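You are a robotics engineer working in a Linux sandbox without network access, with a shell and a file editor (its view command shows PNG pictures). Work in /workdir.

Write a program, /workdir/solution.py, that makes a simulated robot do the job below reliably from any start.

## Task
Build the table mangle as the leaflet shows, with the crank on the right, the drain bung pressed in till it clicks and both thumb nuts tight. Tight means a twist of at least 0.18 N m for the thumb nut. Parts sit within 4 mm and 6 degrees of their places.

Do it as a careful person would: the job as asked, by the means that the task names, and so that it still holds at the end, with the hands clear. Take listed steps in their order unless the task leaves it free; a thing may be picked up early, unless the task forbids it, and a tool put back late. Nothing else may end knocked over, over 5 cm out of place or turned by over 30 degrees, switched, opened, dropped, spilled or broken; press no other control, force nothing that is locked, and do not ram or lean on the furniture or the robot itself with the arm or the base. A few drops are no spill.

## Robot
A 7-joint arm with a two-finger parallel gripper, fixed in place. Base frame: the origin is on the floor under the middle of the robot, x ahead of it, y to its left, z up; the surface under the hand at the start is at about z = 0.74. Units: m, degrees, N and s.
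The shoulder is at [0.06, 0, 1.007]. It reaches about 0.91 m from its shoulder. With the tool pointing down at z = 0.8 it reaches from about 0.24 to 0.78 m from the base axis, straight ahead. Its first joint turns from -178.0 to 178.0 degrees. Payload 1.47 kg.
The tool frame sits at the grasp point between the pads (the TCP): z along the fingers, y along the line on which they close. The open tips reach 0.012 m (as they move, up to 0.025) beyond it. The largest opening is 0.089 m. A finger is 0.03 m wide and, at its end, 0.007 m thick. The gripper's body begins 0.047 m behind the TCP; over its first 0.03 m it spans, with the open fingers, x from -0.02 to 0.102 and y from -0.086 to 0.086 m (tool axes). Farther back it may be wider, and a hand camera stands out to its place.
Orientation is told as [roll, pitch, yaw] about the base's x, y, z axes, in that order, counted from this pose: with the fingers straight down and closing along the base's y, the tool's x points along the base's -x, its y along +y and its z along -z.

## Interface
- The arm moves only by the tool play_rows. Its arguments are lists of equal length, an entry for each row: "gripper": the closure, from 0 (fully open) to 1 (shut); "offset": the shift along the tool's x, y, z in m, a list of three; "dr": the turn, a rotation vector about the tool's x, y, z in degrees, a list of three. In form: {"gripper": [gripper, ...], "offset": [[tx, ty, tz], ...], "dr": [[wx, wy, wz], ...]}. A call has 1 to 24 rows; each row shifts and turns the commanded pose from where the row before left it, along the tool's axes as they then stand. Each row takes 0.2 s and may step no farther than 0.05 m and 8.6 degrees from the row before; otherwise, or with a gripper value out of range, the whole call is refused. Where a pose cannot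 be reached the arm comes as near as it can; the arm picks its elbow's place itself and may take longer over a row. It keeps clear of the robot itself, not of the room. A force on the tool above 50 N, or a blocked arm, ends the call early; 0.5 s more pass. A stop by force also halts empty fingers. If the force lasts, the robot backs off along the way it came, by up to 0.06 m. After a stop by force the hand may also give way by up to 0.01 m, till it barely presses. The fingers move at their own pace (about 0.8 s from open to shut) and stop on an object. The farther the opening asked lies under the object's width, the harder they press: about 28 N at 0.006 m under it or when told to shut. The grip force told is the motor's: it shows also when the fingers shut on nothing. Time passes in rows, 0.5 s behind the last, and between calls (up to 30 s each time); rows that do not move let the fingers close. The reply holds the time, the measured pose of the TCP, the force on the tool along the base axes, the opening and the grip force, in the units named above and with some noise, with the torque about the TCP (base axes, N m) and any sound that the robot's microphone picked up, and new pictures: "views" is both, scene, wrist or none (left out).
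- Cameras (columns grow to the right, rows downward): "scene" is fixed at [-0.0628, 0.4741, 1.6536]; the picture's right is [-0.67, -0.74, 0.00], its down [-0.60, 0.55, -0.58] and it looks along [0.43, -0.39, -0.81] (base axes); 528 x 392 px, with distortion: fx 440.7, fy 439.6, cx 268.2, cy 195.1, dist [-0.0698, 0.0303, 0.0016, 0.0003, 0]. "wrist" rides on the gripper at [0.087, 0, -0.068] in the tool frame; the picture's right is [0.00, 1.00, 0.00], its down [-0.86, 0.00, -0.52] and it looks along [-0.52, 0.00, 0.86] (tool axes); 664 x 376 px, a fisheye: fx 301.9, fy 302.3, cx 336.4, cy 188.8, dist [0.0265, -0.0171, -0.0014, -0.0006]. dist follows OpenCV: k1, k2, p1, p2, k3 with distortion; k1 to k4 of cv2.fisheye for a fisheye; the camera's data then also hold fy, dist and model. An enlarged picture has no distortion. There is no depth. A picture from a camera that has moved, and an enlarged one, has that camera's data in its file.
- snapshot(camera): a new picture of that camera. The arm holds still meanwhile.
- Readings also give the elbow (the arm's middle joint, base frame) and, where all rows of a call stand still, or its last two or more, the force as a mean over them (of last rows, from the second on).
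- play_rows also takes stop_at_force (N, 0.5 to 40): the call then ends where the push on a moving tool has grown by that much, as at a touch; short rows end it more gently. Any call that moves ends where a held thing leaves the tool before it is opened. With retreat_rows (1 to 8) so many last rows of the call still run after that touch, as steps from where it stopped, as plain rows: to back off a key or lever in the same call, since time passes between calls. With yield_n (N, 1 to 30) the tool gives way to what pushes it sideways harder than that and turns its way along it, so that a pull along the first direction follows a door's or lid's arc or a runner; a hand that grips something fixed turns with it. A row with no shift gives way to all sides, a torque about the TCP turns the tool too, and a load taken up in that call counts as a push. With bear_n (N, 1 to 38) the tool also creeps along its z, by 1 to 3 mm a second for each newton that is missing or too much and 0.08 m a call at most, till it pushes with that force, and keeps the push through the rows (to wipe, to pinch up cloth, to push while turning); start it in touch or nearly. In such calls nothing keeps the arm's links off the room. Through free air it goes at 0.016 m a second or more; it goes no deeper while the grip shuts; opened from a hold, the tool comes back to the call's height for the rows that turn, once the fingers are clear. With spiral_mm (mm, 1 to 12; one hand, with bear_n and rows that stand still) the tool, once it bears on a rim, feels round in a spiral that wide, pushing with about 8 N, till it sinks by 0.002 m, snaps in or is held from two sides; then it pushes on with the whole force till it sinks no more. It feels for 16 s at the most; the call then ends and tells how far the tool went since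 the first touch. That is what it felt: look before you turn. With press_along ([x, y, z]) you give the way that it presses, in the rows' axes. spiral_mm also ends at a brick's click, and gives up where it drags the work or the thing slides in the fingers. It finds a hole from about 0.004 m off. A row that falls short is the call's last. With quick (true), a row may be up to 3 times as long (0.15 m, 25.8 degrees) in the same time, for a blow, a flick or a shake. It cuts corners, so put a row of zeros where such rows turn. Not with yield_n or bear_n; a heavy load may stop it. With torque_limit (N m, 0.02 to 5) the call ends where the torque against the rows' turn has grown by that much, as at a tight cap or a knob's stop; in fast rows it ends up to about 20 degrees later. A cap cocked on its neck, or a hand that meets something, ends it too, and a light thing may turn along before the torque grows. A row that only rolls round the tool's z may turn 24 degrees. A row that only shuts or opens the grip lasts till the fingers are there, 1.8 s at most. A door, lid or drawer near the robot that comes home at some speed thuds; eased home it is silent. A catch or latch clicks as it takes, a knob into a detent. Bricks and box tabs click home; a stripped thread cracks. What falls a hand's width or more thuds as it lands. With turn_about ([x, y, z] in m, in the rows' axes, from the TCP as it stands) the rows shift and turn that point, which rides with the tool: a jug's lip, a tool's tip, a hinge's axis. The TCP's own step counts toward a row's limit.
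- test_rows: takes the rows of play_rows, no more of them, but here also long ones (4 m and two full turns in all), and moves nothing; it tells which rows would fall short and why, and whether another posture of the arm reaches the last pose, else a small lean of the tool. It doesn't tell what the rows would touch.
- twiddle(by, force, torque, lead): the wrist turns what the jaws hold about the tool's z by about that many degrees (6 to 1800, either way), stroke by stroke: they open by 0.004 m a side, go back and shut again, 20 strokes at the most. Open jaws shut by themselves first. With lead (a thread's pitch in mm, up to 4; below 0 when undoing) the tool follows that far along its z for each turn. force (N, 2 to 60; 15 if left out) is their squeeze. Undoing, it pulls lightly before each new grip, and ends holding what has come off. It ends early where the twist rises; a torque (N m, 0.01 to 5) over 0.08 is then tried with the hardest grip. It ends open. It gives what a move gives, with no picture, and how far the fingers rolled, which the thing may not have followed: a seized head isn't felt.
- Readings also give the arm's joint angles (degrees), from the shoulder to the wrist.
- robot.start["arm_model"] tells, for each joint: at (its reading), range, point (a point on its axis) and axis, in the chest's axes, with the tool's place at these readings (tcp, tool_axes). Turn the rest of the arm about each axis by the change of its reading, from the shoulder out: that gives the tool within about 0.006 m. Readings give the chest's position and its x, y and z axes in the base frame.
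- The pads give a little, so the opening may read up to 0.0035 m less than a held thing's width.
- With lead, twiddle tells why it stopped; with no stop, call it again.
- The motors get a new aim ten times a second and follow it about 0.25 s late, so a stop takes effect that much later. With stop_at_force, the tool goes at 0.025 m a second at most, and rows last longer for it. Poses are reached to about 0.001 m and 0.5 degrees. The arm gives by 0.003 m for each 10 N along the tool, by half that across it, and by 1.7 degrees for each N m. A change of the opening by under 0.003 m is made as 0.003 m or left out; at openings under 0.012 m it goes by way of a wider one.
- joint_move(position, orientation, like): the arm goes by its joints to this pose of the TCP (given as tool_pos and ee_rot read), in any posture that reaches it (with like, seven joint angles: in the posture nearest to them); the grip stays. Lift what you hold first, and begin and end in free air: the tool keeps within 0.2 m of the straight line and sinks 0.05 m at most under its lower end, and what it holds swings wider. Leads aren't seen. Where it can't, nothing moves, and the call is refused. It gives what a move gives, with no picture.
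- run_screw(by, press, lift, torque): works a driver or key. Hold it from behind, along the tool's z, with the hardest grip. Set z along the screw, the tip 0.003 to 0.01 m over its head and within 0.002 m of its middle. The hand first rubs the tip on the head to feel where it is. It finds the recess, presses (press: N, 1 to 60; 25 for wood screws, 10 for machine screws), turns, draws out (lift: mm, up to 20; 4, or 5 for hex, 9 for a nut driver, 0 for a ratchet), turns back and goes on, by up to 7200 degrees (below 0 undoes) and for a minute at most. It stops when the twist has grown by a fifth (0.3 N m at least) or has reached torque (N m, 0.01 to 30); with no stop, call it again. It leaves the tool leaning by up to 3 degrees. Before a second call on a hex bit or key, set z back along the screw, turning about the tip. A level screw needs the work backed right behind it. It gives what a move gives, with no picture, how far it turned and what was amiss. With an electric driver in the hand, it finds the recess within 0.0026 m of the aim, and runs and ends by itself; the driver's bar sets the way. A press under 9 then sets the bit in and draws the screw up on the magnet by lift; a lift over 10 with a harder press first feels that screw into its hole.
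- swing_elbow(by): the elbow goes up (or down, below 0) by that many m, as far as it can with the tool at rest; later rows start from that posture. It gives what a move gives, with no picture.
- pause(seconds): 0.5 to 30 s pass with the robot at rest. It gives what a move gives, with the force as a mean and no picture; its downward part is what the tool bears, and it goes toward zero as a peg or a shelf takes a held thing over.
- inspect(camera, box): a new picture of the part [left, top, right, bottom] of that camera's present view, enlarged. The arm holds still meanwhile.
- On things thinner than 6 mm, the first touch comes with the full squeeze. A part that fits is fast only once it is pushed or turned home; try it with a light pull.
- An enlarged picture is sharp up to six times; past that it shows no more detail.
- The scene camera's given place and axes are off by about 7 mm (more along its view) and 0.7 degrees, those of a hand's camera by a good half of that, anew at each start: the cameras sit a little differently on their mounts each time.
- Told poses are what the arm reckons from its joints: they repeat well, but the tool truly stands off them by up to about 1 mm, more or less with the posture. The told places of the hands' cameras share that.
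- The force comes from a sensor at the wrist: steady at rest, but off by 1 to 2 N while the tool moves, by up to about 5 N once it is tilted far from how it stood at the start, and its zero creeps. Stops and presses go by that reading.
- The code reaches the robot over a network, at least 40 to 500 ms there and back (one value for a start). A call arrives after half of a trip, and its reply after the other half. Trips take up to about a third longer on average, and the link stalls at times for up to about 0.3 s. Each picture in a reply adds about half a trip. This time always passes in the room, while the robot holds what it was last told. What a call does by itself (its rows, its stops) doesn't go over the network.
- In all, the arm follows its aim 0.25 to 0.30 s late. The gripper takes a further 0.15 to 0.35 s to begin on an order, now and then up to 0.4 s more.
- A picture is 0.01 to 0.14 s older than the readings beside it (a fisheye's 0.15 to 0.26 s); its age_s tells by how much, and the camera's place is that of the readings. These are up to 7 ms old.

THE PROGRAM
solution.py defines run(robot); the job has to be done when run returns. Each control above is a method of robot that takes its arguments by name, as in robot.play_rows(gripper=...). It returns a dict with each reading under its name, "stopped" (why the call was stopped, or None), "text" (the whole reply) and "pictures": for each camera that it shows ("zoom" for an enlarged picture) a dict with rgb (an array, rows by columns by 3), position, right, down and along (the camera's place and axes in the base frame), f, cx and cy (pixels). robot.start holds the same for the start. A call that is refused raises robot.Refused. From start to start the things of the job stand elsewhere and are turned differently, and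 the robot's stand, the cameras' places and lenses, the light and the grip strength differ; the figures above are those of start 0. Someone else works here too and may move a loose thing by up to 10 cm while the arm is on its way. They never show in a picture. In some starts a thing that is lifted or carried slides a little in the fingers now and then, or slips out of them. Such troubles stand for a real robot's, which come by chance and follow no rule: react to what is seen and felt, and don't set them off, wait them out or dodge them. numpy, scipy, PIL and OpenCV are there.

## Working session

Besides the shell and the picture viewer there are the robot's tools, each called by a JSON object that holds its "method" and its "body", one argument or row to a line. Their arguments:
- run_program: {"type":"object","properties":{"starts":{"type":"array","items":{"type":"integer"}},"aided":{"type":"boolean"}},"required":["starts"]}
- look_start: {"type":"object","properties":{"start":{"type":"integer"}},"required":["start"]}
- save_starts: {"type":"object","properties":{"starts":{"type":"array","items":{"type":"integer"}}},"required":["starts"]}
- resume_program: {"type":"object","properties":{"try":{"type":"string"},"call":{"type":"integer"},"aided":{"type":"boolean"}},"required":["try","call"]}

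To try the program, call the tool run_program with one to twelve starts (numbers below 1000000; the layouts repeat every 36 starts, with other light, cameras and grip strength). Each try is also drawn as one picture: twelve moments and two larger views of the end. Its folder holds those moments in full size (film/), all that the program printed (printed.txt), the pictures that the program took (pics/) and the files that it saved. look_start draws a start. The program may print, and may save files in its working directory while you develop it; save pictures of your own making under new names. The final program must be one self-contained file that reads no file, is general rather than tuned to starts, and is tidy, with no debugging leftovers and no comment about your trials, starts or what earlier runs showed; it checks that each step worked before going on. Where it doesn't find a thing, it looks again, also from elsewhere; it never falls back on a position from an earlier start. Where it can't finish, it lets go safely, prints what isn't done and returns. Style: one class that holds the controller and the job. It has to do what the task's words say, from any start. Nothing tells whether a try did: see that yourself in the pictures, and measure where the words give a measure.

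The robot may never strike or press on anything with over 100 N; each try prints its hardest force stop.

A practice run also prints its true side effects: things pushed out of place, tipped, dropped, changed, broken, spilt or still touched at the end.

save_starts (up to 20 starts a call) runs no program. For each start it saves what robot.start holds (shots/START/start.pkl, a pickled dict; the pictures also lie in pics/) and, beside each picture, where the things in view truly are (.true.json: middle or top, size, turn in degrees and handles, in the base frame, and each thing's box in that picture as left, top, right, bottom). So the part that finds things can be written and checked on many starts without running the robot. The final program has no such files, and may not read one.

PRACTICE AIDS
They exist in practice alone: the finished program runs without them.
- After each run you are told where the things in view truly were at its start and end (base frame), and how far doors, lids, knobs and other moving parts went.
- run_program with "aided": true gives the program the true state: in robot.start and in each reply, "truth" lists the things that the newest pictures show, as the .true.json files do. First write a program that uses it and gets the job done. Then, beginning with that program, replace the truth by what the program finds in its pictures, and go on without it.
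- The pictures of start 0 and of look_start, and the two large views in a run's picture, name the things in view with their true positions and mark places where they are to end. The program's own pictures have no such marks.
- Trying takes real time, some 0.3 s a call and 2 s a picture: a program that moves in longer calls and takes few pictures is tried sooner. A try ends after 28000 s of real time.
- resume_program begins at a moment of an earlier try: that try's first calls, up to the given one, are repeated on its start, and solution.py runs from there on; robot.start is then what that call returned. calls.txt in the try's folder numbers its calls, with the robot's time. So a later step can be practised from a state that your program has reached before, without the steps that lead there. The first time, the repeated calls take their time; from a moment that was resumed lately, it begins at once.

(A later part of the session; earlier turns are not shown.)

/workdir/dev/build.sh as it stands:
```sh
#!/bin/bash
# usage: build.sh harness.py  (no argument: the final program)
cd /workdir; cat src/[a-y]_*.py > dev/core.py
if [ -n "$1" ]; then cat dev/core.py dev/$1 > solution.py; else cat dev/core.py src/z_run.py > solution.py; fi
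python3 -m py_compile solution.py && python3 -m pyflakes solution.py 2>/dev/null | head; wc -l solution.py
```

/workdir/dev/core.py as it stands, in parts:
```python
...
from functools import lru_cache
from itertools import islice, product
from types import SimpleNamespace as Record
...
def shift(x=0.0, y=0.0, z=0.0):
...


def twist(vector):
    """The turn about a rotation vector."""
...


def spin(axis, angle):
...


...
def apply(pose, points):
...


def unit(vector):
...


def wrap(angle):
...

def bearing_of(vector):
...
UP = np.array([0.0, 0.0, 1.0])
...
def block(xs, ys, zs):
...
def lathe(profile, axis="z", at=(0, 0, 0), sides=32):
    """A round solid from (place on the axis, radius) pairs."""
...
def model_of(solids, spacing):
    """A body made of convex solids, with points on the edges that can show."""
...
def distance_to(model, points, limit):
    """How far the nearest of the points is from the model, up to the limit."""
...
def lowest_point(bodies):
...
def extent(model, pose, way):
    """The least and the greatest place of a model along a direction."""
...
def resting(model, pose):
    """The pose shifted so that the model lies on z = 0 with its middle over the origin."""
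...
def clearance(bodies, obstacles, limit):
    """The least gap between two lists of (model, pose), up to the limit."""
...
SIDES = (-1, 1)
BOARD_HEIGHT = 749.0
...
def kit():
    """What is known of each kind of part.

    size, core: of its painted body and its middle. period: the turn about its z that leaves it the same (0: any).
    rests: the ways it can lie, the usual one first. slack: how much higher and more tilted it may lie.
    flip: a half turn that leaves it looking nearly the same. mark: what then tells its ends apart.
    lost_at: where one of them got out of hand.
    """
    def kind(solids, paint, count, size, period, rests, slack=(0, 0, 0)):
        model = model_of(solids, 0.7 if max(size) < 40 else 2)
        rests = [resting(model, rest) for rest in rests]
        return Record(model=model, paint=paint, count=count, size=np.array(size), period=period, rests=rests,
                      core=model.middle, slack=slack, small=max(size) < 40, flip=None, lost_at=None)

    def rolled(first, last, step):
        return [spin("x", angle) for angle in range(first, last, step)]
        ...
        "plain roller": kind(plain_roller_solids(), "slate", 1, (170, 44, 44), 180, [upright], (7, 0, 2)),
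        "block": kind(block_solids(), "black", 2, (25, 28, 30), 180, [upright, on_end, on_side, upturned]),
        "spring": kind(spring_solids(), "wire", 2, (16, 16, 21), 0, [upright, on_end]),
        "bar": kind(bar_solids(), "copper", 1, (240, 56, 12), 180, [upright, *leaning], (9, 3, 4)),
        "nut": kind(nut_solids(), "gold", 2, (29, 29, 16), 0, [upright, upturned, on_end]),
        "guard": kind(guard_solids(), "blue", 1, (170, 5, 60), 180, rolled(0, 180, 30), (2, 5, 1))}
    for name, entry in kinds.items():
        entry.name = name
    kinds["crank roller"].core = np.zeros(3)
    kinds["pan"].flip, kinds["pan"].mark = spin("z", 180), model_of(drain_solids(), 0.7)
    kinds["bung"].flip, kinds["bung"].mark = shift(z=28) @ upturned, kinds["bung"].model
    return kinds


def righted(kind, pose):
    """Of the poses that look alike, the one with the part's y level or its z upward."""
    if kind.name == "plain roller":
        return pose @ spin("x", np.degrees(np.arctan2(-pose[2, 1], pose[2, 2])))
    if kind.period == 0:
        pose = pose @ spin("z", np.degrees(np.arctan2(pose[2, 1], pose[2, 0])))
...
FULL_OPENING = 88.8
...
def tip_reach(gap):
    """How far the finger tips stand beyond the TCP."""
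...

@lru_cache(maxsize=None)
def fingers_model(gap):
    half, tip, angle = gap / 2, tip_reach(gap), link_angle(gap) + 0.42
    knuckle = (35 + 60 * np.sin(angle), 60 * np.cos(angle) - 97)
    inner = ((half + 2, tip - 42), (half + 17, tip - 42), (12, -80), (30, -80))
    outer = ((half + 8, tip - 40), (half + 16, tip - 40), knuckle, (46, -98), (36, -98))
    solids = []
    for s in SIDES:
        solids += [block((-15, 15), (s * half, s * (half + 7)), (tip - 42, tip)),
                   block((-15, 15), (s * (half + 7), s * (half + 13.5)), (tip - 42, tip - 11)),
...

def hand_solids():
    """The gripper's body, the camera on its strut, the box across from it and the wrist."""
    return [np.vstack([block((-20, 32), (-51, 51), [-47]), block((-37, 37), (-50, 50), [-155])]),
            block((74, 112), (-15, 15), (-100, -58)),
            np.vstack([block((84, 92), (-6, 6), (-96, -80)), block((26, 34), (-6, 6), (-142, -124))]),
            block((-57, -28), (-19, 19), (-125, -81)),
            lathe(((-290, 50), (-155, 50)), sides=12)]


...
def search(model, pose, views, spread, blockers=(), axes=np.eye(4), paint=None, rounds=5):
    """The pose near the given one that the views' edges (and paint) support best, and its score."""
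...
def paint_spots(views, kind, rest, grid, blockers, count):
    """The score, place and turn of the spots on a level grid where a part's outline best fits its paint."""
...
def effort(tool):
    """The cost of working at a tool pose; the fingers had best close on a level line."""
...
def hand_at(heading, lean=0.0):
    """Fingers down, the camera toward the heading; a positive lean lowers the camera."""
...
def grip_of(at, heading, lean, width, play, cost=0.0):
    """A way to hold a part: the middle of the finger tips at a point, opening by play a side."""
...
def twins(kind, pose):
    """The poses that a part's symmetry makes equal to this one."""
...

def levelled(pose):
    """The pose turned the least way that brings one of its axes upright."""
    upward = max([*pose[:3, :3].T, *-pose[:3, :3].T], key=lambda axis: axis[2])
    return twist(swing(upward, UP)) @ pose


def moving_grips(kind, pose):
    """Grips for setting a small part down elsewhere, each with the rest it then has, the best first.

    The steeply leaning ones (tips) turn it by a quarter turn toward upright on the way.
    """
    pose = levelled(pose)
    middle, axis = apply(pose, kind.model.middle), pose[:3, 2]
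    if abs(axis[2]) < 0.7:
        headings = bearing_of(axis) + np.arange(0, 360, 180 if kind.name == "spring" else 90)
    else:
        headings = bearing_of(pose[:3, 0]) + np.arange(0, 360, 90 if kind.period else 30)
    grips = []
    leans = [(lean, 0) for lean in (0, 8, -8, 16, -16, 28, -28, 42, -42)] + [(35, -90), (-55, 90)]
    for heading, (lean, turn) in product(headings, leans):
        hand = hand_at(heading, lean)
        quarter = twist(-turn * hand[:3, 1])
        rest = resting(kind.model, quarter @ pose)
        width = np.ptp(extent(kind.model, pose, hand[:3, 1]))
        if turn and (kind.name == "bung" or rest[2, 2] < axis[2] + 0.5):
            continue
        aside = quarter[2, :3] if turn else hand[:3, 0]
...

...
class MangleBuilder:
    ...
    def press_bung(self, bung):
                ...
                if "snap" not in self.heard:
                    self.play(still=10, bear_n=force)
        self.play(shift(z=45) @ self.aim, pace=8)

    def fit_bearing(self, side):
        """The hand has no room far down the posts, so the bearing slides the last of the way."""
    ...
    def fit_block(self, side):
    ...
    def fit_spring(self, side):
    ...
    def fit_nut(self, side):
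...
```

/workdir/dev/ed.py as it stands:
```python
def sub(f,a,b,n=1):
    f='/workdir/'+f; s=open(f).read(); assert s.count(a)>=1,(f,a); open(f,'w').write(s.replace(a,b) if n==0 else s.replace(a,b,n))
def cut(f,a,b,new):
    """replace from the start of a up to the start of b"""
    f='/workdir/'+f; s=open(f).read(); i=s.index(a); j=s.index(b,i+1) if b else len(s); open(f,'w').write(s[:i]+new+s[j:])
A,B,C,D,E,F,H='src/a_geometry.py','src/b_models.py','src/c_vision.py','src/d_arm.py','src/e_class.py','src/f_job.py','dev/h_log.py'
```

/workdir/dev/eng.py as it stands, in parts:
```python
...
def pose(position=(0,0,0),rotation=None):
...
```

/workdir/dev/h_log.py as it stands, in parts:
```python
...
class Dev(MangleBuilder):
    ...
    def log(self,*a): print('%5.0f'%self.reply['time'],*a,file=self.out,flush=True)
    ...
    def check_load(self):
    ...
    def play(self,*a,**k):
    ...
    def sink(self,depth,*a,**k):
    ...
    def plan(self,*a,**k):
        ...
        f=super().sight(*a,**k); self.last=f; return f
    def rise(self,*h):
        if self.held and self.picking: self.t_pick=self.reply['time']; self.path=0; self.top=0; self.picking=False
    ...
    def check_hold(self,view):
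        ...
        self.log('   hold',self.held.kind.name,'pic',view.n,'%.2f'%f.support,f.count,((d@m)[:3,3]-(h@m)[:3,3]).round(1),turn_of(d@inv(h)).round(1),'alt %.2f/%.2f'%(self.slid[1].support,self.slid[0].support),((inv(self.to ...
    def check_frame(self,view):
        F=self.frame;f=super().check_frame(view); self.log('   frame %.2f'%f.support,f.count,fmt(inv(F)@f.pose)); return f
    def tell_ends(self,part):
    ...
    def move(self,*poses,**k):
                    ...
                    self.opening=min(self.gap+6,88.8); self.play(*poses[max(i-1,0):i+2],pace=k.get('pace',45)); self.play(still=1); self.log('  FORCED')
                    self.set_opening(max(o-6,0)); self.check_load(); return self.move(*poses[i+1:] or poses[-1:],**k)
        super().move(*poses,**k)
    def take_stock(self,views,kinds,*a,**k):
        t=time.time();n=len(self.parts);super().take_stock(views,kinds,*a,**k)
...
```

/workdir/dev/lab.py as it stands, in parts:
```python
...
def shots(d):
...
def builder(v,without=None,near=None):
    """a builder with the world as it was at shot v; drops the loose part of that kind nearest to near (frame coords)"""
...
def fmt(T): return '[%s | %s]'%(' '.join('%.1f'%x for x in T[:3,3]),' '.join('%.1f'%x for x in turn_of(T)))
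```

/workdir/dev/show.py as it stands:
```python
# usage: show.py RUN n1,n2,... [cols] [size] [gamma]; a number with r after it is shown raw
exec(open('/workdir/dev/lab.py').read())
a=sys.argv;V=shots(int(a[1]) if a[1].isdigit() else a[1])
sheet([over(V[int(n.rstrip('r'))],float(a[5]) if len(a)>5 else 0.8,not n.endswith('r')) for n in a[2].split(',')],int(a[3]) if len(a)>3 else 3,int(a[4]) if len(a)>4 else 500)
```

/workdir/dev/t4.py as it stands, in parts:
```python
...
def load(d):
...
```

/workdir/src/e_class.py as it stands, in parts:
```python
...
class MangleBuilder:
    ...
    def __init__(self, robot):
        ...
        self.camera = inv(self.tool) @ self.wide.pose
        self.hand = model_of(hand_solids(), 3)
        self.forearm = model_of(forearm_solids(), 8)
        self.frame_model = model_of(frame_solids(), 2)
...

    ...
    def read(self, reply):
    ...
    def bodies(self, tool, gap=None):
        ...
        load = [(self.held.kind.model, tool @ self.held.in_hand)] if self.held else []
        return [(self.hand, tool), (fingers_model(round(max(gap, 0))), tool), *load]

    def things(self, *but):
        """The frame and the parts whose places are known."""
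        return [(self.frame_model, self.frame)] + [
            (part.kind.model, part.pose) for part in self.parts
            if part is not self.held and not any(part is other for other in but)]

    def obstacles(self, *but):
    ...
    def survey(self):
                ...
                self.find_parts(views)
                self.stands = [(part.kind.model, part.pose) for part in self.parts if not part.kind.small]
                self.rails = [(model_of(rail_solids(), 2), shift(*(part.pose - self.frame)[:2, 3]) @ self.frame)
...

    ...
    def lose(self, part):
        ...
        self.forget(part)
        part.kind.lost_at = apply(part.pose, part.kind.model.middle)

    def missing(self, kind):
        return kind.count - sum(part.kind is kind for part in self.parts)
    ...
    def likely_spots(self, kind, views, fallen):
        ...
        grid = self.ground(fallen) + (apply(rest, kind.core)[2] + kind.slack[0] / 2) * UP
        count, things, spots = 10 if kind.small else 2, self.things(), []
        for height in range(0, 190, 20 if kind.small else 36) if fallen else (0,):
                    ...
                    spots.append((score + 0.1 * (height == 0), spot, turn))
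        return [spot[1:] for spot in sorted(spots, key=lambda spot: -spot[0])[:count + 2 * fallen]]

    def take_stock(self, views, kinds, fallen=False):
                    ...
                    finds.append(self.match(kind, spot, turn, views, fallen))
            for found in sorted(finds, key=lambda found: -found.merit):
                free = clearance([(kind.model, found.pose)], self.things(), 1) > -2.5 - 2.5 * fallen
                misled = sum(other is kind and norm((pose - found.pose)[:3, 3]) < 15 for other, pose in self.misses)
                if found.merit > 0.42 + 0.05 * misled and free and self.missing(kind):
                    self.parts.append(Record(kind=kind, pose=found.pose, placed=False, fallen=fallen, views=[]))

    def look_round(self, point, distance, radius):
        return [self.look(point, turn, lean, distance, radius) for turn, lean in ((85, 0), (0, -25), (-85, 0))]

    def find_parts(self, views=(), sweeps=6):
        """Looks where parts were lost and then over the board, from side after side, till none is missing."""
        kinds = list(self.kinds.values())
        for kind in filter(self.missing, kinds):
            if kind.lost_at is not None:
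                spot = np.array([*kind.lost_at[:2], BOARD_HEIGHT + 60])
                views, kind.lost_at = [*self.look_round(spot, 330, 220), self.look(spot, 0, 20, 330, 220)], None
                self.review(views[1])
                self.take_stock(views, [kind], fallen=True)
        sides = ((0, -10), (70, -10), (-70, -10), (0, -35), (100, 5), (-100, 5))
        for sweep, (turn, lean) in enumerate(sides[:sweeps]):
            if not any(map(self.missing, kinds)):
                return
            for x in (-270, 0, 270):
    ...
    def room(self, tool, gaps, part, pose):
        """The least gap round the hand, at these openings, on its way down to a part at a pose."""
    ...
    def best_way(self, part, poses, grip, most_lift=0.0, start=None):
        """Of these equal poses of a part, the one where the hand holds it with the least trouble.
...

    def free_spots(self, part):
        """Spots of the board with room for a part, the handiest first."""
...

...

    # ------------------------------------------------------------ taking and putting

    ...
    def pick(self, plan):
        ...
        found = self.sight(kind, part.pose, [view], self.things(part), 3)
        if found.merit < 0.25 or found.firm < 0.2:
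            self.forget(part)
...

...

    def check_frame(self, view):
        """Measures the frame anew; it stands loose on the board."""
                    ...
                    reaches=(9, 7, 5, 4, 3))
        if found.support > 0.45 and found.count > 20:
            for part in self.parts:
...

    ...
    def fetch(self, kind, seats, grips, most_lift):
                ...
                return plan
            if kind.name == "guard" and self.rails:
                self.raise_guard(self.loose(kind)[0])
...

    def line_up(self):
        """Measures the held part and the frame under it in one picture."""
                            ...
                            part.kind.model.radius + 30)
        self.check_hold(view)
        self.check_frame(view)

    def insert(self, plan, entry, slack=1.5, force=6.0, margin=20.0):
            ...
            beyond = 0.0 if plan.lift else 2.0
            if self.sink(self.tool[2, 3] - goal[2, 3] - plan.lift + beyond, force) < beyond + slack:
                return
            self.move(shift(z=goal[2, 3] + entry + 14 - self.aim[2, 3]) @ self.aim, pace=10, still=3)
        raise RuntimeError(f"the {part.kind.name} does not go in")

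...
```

```bash
cd /workdir; cat > /tmp/t.py <<'E'
exec(open('/workdir/dev/lab.py').read())
V=shots('031_start25');b=builder(V[133]);p=[p for p in b.parts if p.kind.name=='nut' and not p.placed][0]
print(fmt(inv(b.frame)@p.pose),apply(inv(b.frame),[0,0,0]))
G=moving_grips(p.kind,p.pose);print(len(G))
import collections;C=collections.Counter()
for g in G:
    T=p.pose@g.pose;e=effort(T)
    if e>=12: C['effort']+=1;continue
    r=b.room(T,(g.width-1,g.width+6),p,p.pose)
    C['ok' if r>0.8 else 'room']+=1
    if r>0.8 and C['ok']<12: print(fmt(inv(b.frame)@T),'%.1f %.1f %.1f'%(g.cost,e,r),g.tips)
print(C);print([apply(inv(b.frame),s)[:2].round() for s in b.free_spots(p)[:30]])
E
python3 /tmp/t.py; grep -h "picked" -B3 runs/029*/log.txt runs/031*/log.txt >/dev/null; python3 - <<'E'
import glob,re,collections
D=collections.defaultdict(list)
for f in glob.glob('/workdir/runs/029*/log.txt')+glob.glob('/workdir/runs/03[12]*/log.txt'):
    k=None
    for l in open(f):
        m=re.search(r'== \d+ fit_(\w+)',l)
        if m:k=m[1]
        m=re.search(r'picked pic \d+ merit ([\d.]+)',l)
        if m:D[k].append(float(m[1]))
for k,v in D.items(): print(k,sorted(v)[:8],sorted(v)[len(v)//2])
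E
python3 dev/show.py 031_start29 102,103r,110r,111r 4 400
```

```text
[43.2 85.8 16.4 | -19.9 -178.9 -0.0] [  29.22539108 -459.91297984 -748.45672555]
1800
[28.4 99.4 30.5 | 53.4 136.4 -16.8] -20.3 0.0 1.4 True
[52.8 96.2 33.5 | 146.2 64.0 -46.1] -18.3 0.0 1.0 True
[30.6 97.4 33.5 | 53.4 136.4 -16.8] -17.3 0.0 1.7 True
[28.4 99.4 33.5 | 53.4 136.4 -16.8] -16.3 0.0 2.7 True
[44.5 91.6 29.0 | -140.6 -112.4 -0.0] 0.7 0.0 2.6 False
[41.4 91.5 29.0 | 106.7 145.0 0.0] 0.7 0.0 1.7 False
[44.5 91.6 32.0 | -140.6 -112.4 -0.0] 1.7 0.0 3.3 False
[41.4 91.5 32.0 | 106.7 145.0 0.0] 1.7 0.0 1.7 False
[45.2 94.9 27.9 | 136.5 109.1 -9.5] 2.3 0.0 4.0 False
[40.4 94.7 27.9 | 102.8 139.6 -7.2] 2.3 0.0 2.3 False
[45.6 96.5 29.0 | -140.6 -112.4 -0.0] 2.3 0.0 6.1 False
Counter({'room': 1459, 'effort': 271, 'ok': 70})
[array([ 30., 125.]), array([ 60., 125.]), array([  0., 125.]), array([-30., 125.]), array([-60., 125.]), array([240., -25.]), array([240.,   5.]), array([-180.,  -25.]), array([-90., 125.]), array([240.,  35.]), array([240., -55.]), array([-180.,    5.]), array([270., -25.]), array([270., -55.]), array([240.,  65.]), array([270.,   5.]), array([-180.,   35.]), array([-180.,  -55.]), array([-120.,  125.]), array([-210.,  -25.]), array([180., -85.]), array([-210.,  -55.]), array([300., -55.]), array([210., -85.]), array([270.,  35.]), array([-210.,    5.]), array([-180.,   65.]), array([240., -85.]), array([240.,  95.]), array([300., -25.])]
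pan [0.62, 0.85, 0.85, 0.85, 0.86, 0.87, 0.87, 0.88] 0.9
bung [0.6, 0.65, 0.67, 0.69, 0.7, 0.71, 0.71, 0.72] 0.86
bearing [1.08, 1.09, 1.1, 1.11, 1.12, 1.14, 1.14, 1.17] 1.18
crank_roller [0.43, 0.55, 0.62, 0.63, 0.66, 0.66, 0.68, 0.73] 0.66
plain_roller [0.74, 0.75, 0.76, 0.8, 0.8, 0.86, 0.88] 0.8
block [0.78, 0.81, 0.9, 0.93, 0.96, 1.0, 1.01, 1.02] 1.03
spring [0.61, 0.8, 0.86, 0.87, 0.9, 0.93, 0.93, 0.94] 0.93
bar [1.13, 1.14, 1.15, 1.17, 1.18, 1.18] 1.17
nut [0.61, 0.61, 0.65, 0.69, 0.7, 0.76, 0.76, 0.76] 0.76
guard [0.74, 1.03, 1.08] 1.03
```

View /tmp/a.png

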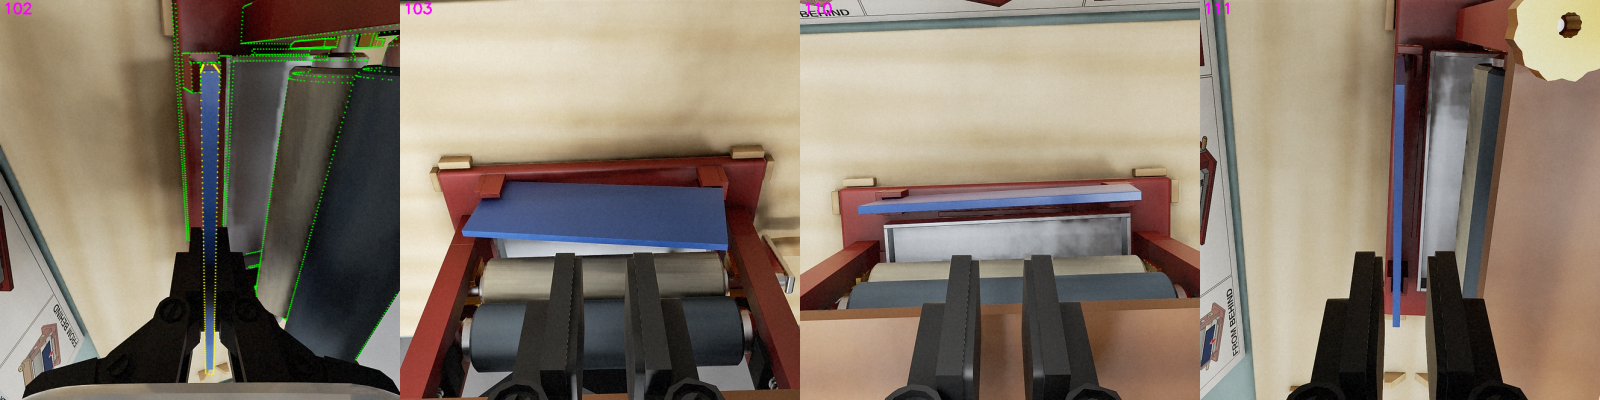

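```bash
cd /workdir; cat > /tmp/e.py <<'E'
exec(open('/workdir/dev/ed.py').read())
# --- bearing down
sub(E,'''    def rise(self''','''    def bear(self, force, rows=6):
        """Presses straight down with a steady force."""
        self.play(still=rows, bear_n=force, press_along=(-UP @ self.tool[:3, :3]).tolist())
        self.aim = self.tool

    def rise(self''')
sub(F,"self.play(still=10, bear_n=force)","self.bear(force, 10)")
sub(E,'''            if self.sink(self.tool[2, 3] - goal[2, 3] - plan.lift + beyond, force) < beyond + slack:
                return
''','''            short = self.sink(self.tool[2, 3] - goal[2, 3] - plan.lift + beyond, force) - beyond
            if slack < short < slack + 4:
                self.bear(force)
                short = self.tool[2, 3] - goal[2, 3] - plan.lift
            if short < slack:
                return
''')
sub(E,"def check_frame(self, view):","def check_frame(self, view, least_count=80):")
sub(E,"found.count > 20:","found.count > least_count:")
sub(E,'''        self.check_hold(view)
        self.check_frame(view)
''','''        self.check_hold(view)
        self.check_frame(view, 20 if part.kind.name == "nut" else 80)
''')
sub(H,"def check_frame(self,view):","def check_frame(self,view,*a):")
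sub(H,"f=super().check_frame(view);","f=super().check_frame(view,*a);")
# --- guard check
sub(F,'''                self.check_load()
                if (inv(self.frame) @ self.tool @ plan.part.in_hand)[2, 3] < 36:
''','''                self.move(self.aim, still=2)
                self.line_up()
                ends = apply(inv(self.frame) @ self.tool @ plan.part.in_hand, [(-85, 0, 0), (85, 0, 0)])
                if ends[:, 2].max() < 36:
''')
# --- moving grips
cut(D,"def moving_grips(",None,'''def above_board(grip, pose):
    """Whether the hand stays off the board while it opens round a part that rests there."""
    models = (hand_model(), fingers_model(round(grip.width)), fingers_model(round(min(grip.width + 16, FULL_OPENING))))
    return lowest_point([(model, pose) for model in models]) > 1.2


def is_firm(kind, grip):
    """Whether the pads meet a part where it is as wide as the grip expects."""
    x, y, z = apply(inv(grip.pose), kind.model.skin).T
    between = y[(abs(x) < 14) & (z < tip_reach(grip.width) - 2)]
    return len(between) > 0 and np.ptp(between) > grip.width - 1.5


def small_grips(kind, pose):
    """Grips on a small part at a level pose; the steeply leaning ones turn it a quarter toward upright."""
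    middle, axis = apply(pose, kind.model.middle), pose[:3, 2]
    if abs(axis[2]) < 0.7:
        headings = bearing_of(axis) + np.arange(0, 360, 180 if kind.name == "spring" else 90)
    else:
        headings = bearing_of(pose[:3, 0]) + np.arange(0, 360, 90 if kind.period else 30)
    leans = [(lean, 0) for lean in (0, 8, -8, 16, -16, 28, -28, 42, -42)] + [(35, -90), (-55, 90)]
    for heading, (lean, turn) in product(headings, leans):
        hand = hand_at(heading, lean)
        quarter = twist(-turn * hand[:3, 1])
        rest = resting(kind.model, quarter @ pose)
        width = np.ptp(extent(kind.model, pose, hand[:3, 1]))
        if turn and (kind.name == "bung" or rest[2, 2] < axis[2] + 0.5):
            continue
        aside = quarter[2, :3] if turn else hand[:3, 0]
        for back, up in product((0, 3, 6) if turn else (0, 6, -6, 11, -11), (-4, -1, 2, 5)):
            cost = (abs(back) + up) / 3 + 4 * abs(axis @ hand[:3, 1]) + 3 * (up > 2)
            grip = grip_of(middle + up * UP + back * aside, heading, lean, width, 3, cost)
            grip.pose, grip.rest, grip.tips = inv(pose) @ grip.pose, rest, bool(turn)
            if is_firm(kind, grip):
                yield grip


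def large_grips(kind, pose):
    """Grips on a large part at a level pose, at any of its holds whose width lies level."""
    rest = resting(kind.model, pose)
    for (point, across, width), end, lean, depth in product(kind.holds, SIDES, range(-60, 61, 15), (8, 3, -2)):
        way = pose[:3, :3] @ across if any(across) else np.cross(pose[:3, 0], UP)
        if abs(way[2]) < 0.5:
            grip = grip_of(apply(pose, point), bearing_of(end * way) + 90, lean, width,
                           min(4, (FULL_OPENING - width) / 2), norm(point - kind.core) / 10 - depth / 3)
            grip.pose, grip.rest, grip.tips = inv(pose) @ grip.pose @ shift(z=depth), rest, False
            yield grip


def moving_grips(kind, pose):
    """Grips for setting a part down elsewhere, each with the rest it then has; those that tip it come first."""
    grips = (small_grips if kind.small else large_grips)(kind, levelled(kind, pose))
    return sorted((grip for grip in grips if above_board(grip, grip.rest @ grip.pose)),
                  key=lambda grip: (not grip.tips, grip.cost))


def onward_grips(kind, rest, grips):
    """Some ways to take a part on from a rest: by the given grips if they suit it, else by tipping it."""
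    turned = [Record(pose=twin @ grip.pose, width=grip.width) for grip in grips for twin in twins(kind, np.eye(4))]
    suited = [grip for grip in turned if abs((rest @ grip.pose)[2, 1]) < 0.1 and above_board(grip, rest @ grip.pose)]
    return suited[:2] or [grip for grip in moving_grips(kind, rest) if grip.tips][:4]
''')
sub(D,'''def levelled(pose):
    """The pose turned the least way that brings one of its axes upright."""
    upward = max([*pose[:3, :3].T, *-pose[:3, :3].T], key=lambda axis: axis[2])
''','''def levelled(kind, pose):
    """The pose turned the least way that lets the part rest on the board."""
    upward = max([*pose[:3, :3].T, *-pose[:3, :3].T], key=lambda axis: axis[2])
    if "roller" in kind.name:
        upward = unit(UP - pose[2, 0] * pose[:3, 0])
''')
sub(B,'''def hand_solids():
    """The gripper's body, the camera on its strut, the box across from it and the wrist."""
    return [np.vstack([block((-20, 32), (-51, 51), [-47]), block((-37, 37), (-50, 50), [-155])]),
            block((74, 112), (-15, 15), (-100, -58)),
            np.vstack([block((84, 92), (-6, 6), (-96, -80)), block((26, 34), (-6, 6), (-142, -124))]),
            block((-57, -28), (-19, 19), (-125, -81)),
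            lathe(((-290, 50), (-155, 50)), sides=12)]
''','''@lru_cache(maxsize=None)
def hand_model():
    """The gripper's body, the camera on its strut, the box across from it and the wrist."""
    return model_of([np.vstack([block((-20, 32), (-51, 51), [-47]), block((-37, 37), (-50, 50), [-155])]),
                     block((74, 112), (-15, 15), (-100, -58)),
                     np.vstack([block((84, 92), (-6, 6), (-96, -80)), block((26, 34), (-6, 6), (-142, -124))]),
                     block((-57, -28), (-19, 19), (-125, -81)),
                     lathe(((-290, 50), (-155, 50)), sides=12)], 3)
''')
sub(E,"        self.hand = model_of(hand_solids(), 3)\n","")
sub(E,"self.hand,","hand_model(),",0)
sub(B,'''    kinds["crank roller"].core = np.zeros(3)
''','''    kinds["crank roller"].core = np.zeros(3)
    along, across, upward = np.eye(3)
    holds = {"pan": [((0, 26, -26, 55, -55), [0], [10], across, 86), ((0, 45, -45), (-41.8, 41.8), [13], across, 2.5),
                     ((-86.8, 86.8), [0], [13], along, 2.5)],
             "crank roller": [((0, 26, -26, 55), [0], [0], np.zeros(3), 44)],
             "plain roller": [((0, 26, -26, 55, -55), [0], [0], np.zeros(3), 44)],
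             "bar": [(range(-90, 91, 30), [0], [6], across, 56), (range(-90, 91, 45), (-14, 14), [6], upward, 12)],
             "guard": [((0, 35, -35, 70, -70), [0], [45], across, 5)]}
    for name, rows in holds.items():
        kinds[name].holds = [(point, way, width) for *places, way, width in rows for point in block(*places)]
''')
sub(B,'''    lost_at: where one of them got out of hand.
''','''    holds: where a large one can be held, across which way (none: any) and how wide it is there.
    lost_at: where one of them got out of hand.
''')
cut(E,"    def free_spots(","    # ------------------------------------------------------------ taking and putting",'''    def free_poses(self, part, rest):
        """Poses on the board with room round a part at this rest, each with a cost for how unhandy it is."""
        model, others = part.kind.model, [*self.obstacles(part), *self.stands, (self.crank_room, self.frame)]
        middle, reach = apply(part.pose, model.middle), min(model.radius + 30, 55)
        spots = [spot for spot in apply(self.frame, block(range(-360, 361, 30), range(-115, 151, 30), [0]))
                 if all(distance_to(other, apply(inv(pose), [spot + 5 * UP]), reach) >= reach for other, pose in others)]
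        spots.sort(key=lambda spot: norm(spot - middle) + abs(norm(spot[:2]) - 480))
        if part.kind.small:
            return [(rank / 20, shift(*spot) @ spin("z", turn) @ rest)
                    for rank, spot in enumerate(spots[:30]) for turn in range(0, 360, 20)]
        square = wrap(2 * (bearing_of(self.frame[:3, 0]) - bearing_of(rest[:3, 0]))) / 2
        poses = [(rank / 50 + abs(more) / 20, shift(*spot) @ spin("z", square + more) @ rest)
                 for rank, spot in enumerate(spots) for more in (0, 30, -30, 90, -90, 180)]
        return [(cost, pose) for cost, pose in poses
                if (abs(apply(inv(self.frame) @ pose, model.skin) - (0, 25, 0))[:, :2] < (400, 165)).all()
                and clearance([(model, pose)], others, 8) >= 8]

    def plan_move(self, part, grips):
        """A way to put a part where one of the grips can take it, or one that tips it toward upright."""
        for _, group in groupby(moving_grips(part.kind, part.pose), key=lambda grip: grip.tips):
            ways = ((grip.cost + self.best_way(part, [part.pose], grip).cost, grip) for grip in group)
            for _, grip in sorted(islice((way for way in ways if way[0] < np.inf), 30), key=lambda way: way[0])[:4]:
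                onward = onward_grips(part.kind, grip.rest, grips) or [grip]
                puts = [(cost + effort(put @ grip.pose) + effort(put @ other.pose), put, other)
                        for cost, put in self.free_poses(part, grip.rest) for other in onward]
                for cost, put, other in sorted(puts, key=lambda put: put[0])[:300]:
                    if cost < 16 and all(self.room(put @ each.pose, (each.width, each.width + 14), part, put) > 4
                                         for each in (other, grip)):
                        return Record(part=part, grip=grip, take=part.pose, put=put)
        raise RuntimeError(f"the hand has no room to take the {part.kind.name}")

''')
sub(A,"import islice, product","import groupby, islice, product")
sub(E,"for part in self.parts if not part.kind.small]","for part in self.parts\n                               if not part.kind.small and part.kind.name != \"pan\"]")
# --- stock taking
sub(E,'''        return [spot[1:] for spot in sorted(spots, key=lambda spot: -spot[0])[:count + 2 * fallen]]''',
'''        return low + [spot[1:] for spot in sorted(high, key=lambda spot: -spot[0])[:count // 2 + 1]]''')
cut(E,"        count, things, spots = 10","        return low +",'''        count, things, high = 10 if kind.small else 2, self.things(), []
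        low = [spot[1:] for spot in paint_spots(views, kind, rest, grid, things, count)]
        for height in range(0, 190, 20 if kind.small else 36)[1:] if fallen else ():
            high += [(score, spot, turn)
                     for score, spot, turn in paint_spots(views, kind, rest, grid + height * UP, things, count)
                     if 2 < min(distance_to(model, apply(inv(pose), [spot]), 200) for model, pose in things)
                     < kind.model.radius]
''')
cut(E,"            for found in sorted(finds, key=lambda found: -found.merit):","    def look_round",'''            for found in sorted(finds, key=lambda found: -found.merit):
                misled = sum(other is kind and norm((pose - found.pose)[:3, 3]) < 15 for other, pose in self.misses)
                if found.merit > 0.42 + 0.05 * misled and self.missing(kind) and self.is_free(kind, found.pose, fallen):
                    self.unsettle(kind, found.pose, 5 if fallen else -np.inf)
                    self.parts.append(Record(kind=kind, pose=found.pose, placed=False, fallen=bool(self.stands),
                                             views=[]))

    def is_free(self, kind, pose, fallen):
        """Whether a part could be at the pose. A fallen one may have shoved loose parts from where they were."""
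        middle = apply(pose, kind.core)
        loose = [part for part in self.parts if fallen and not part.placed]
        return (clearance([(kind.model, pose)], self.things(*loose), 1) > -2.5 - 2.5 * fallen
                and all(distance_to(model, apply(inv(place), [middle]), 3) >= 3
                        for model, place in [(self.neighbours, self.frame), *self.things()][:1 + 99 * fallen]))

    def unsettle(self, kind, pose, reach):
        """Notes that the loose parts within reach of a part at the pose may have been knocked."""
        for part in self.parts:
            if not part.placed and clearance([(kind.model, pose)], [(part.kind.model, part.pose)], 99) < reach:
                part.fallen = True

''')
sub(E,'''        return (clearance([(kind.model, pose)], self.things(*loose), 1) > -2.5 - 2.5 * fallen
                and all(distance_to(model, apply(inv(place), [middle]), 3) >= 3
                        for model, place in [(self.neighbours, self.frame), *self.things()][:1 + 99 * fallen]))
''','''        bodies = [(self.neighbours, self.frame), *((part.kind.model, part.pose) for part in loose)]
        return (clearance([(kind.model, pose)], self.things(*loose), 1) > -2.5 - 2.5 * fallen
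                and all(distance_to(model, apply(inv(place), [middle]), 3) >= 3 for model, place in bodies))
''')
sub(E,"self.unsettle(kind, found.pose, 5 if fallen else -np.inf)","self.unsettle(kind, found.pose, 10 if fallen else -10)")
sub(E,'''        part.kind.lost_at = apply(part.pose, part.kind.model.middle)
''','''        part.kind.lost_at = apply(part.pose, part.kind.model.middle)
        self.unsettle(part.kind, shift(z=BOARD_HEIGHT + 15 - part.kind.lost_at[2]) @ part.pose, 30)
''')
sub(E,"        if found.merit < 0.25 or found.firm < 0.2:","        if found.merit < (0.42 if kind.small and not part.views else 0.25) or found.firm < 0.2:")
sub(E,'''            if kind.name == "guard" and self.rails:''','''            if kind.name == "guard" and self.rails and self.loose(kind)[0].pose[2, 2] < 0.8:''')
E
python3 /tmp/e.py; grep -n "free_spots\|hand_solids\|\.hand\b" src/* dev/h_log.py; dev/build.sh h_log.py
cat > dev/t13.py <<'E'
# offline: plan_move in recorded situations: RUN PIC KIND
exec(open('/workdir/dev/lab.py').read())
class Got(Exception): pass
def step_grips(b,name):
    def install(n,seat,grips,put,most_lift=0,aims=None): raise Got(grips,aims or [seat],most_lift)
    b.install=install
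    try: {'pan':b.fit_pan,'bung':b.fit_bung,'bearing':lambda:b.fit_bearing(1),'crank roller':b.fit_crank_roller,'plain roller':b.fit_plain_roller,'block':lambda:b.fit_block(1),'spring':lambda:b.fit_spring(1),'bar':b.fit_bar,'nut':lambda:b.fit_nut(1),'guard':b.fit_guard}[name]()
    except Got as g: return g.args
for run,n,name in eval(sys.argv[1]):
    b=builder(shots(run)[n]);S=pickle.load(open(glob.glob('/workdir/runs/'+run)[0]+'/state_0.pkl','rb'));b.rails=S['rails'];b.stands=[(b.kinds[k].model,p) for k,p in S['stands'] if k!='pan']
    p=[p for p in b.parts if p.kind.name==name and not p.placed][0];grips,seats,ml=step_grips(b,name);print(run,name,fmt(inv(b.frame)@p.pose))
    for _ in range(4):
        t=time.time();pl=b.plan([p],seats,grips,ml)
        if pl: print('   plan %.1f'%pl.cost);break
        try: m=b.plan_move(p,grips)
        except RuntimeError as e: print('   ',e,time.time()-t);break
        print('   take',fmt(inv(b.frame)@p.pose@m.grip.pose),'w %.0f'%m.grip.width,'put',fmt(inv(b.frame)@m.put),'%.1f %.0fs'%(m.grip.cost,time.time()-t));p.pose=m.put
E
python3 dev/t13.py "[('031_start25',133,'nut'),('032_start30',19,'pan'),('031_start29',112,'guard'),('031_start27',56,'block')]"
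```

```text
1948 solution.py
031_start25 nut [43.2 85.8 16.4 | -19.9 -178.9 -0.0]
    the hand has no room to take the nut 15.474068641662598
032_start30 pan [-239.4 -33.2 -0.9 | 0.3 -0.1 -2.4]
   take [-241.2 -75.1 28.5 | 3.8 179.8 0.4] w 2 put [-240.0 -55.0 0.0 | -0.0 0.0 0.0] 1.5 1s
   plan 5.1
031_start29 guard [2.3 60.8 25.6 | 14.9 -0.2 -177.3]
    the hand has no room to take the guard 5.315978765487671
031_start27 block [360.3 15.1 0.5 | 0.0 0.0 0.7]
    the hand has no room to take the block 3.8949954509735107
```

```bash
cd /workdir; ls; wc -l src/*; ls runs | tail -20
```

```text
__pycache__
dev
pics
runs
shots
solution.py
src
src_ctx3
src_ctx5a
src_ctx7a
start0
tab.py
  173 src/a_geometry.py
  213 src/b_models.py
  258 src/c_vision.py
  157 src/d_arm.py
  802 src/e_class.py
  219 src/f_job.py
    5 src/z_run.py
 1827 total
029_start26
029_start27
029_start29
029_start4
030_start0
030_start22
030_start26
030_start4
031_start22
031_start24
031_start25
031_start26
031_start27
031_start29
031_start30
031_start31
032_start22
032_start24
032_start26
032_start30
```

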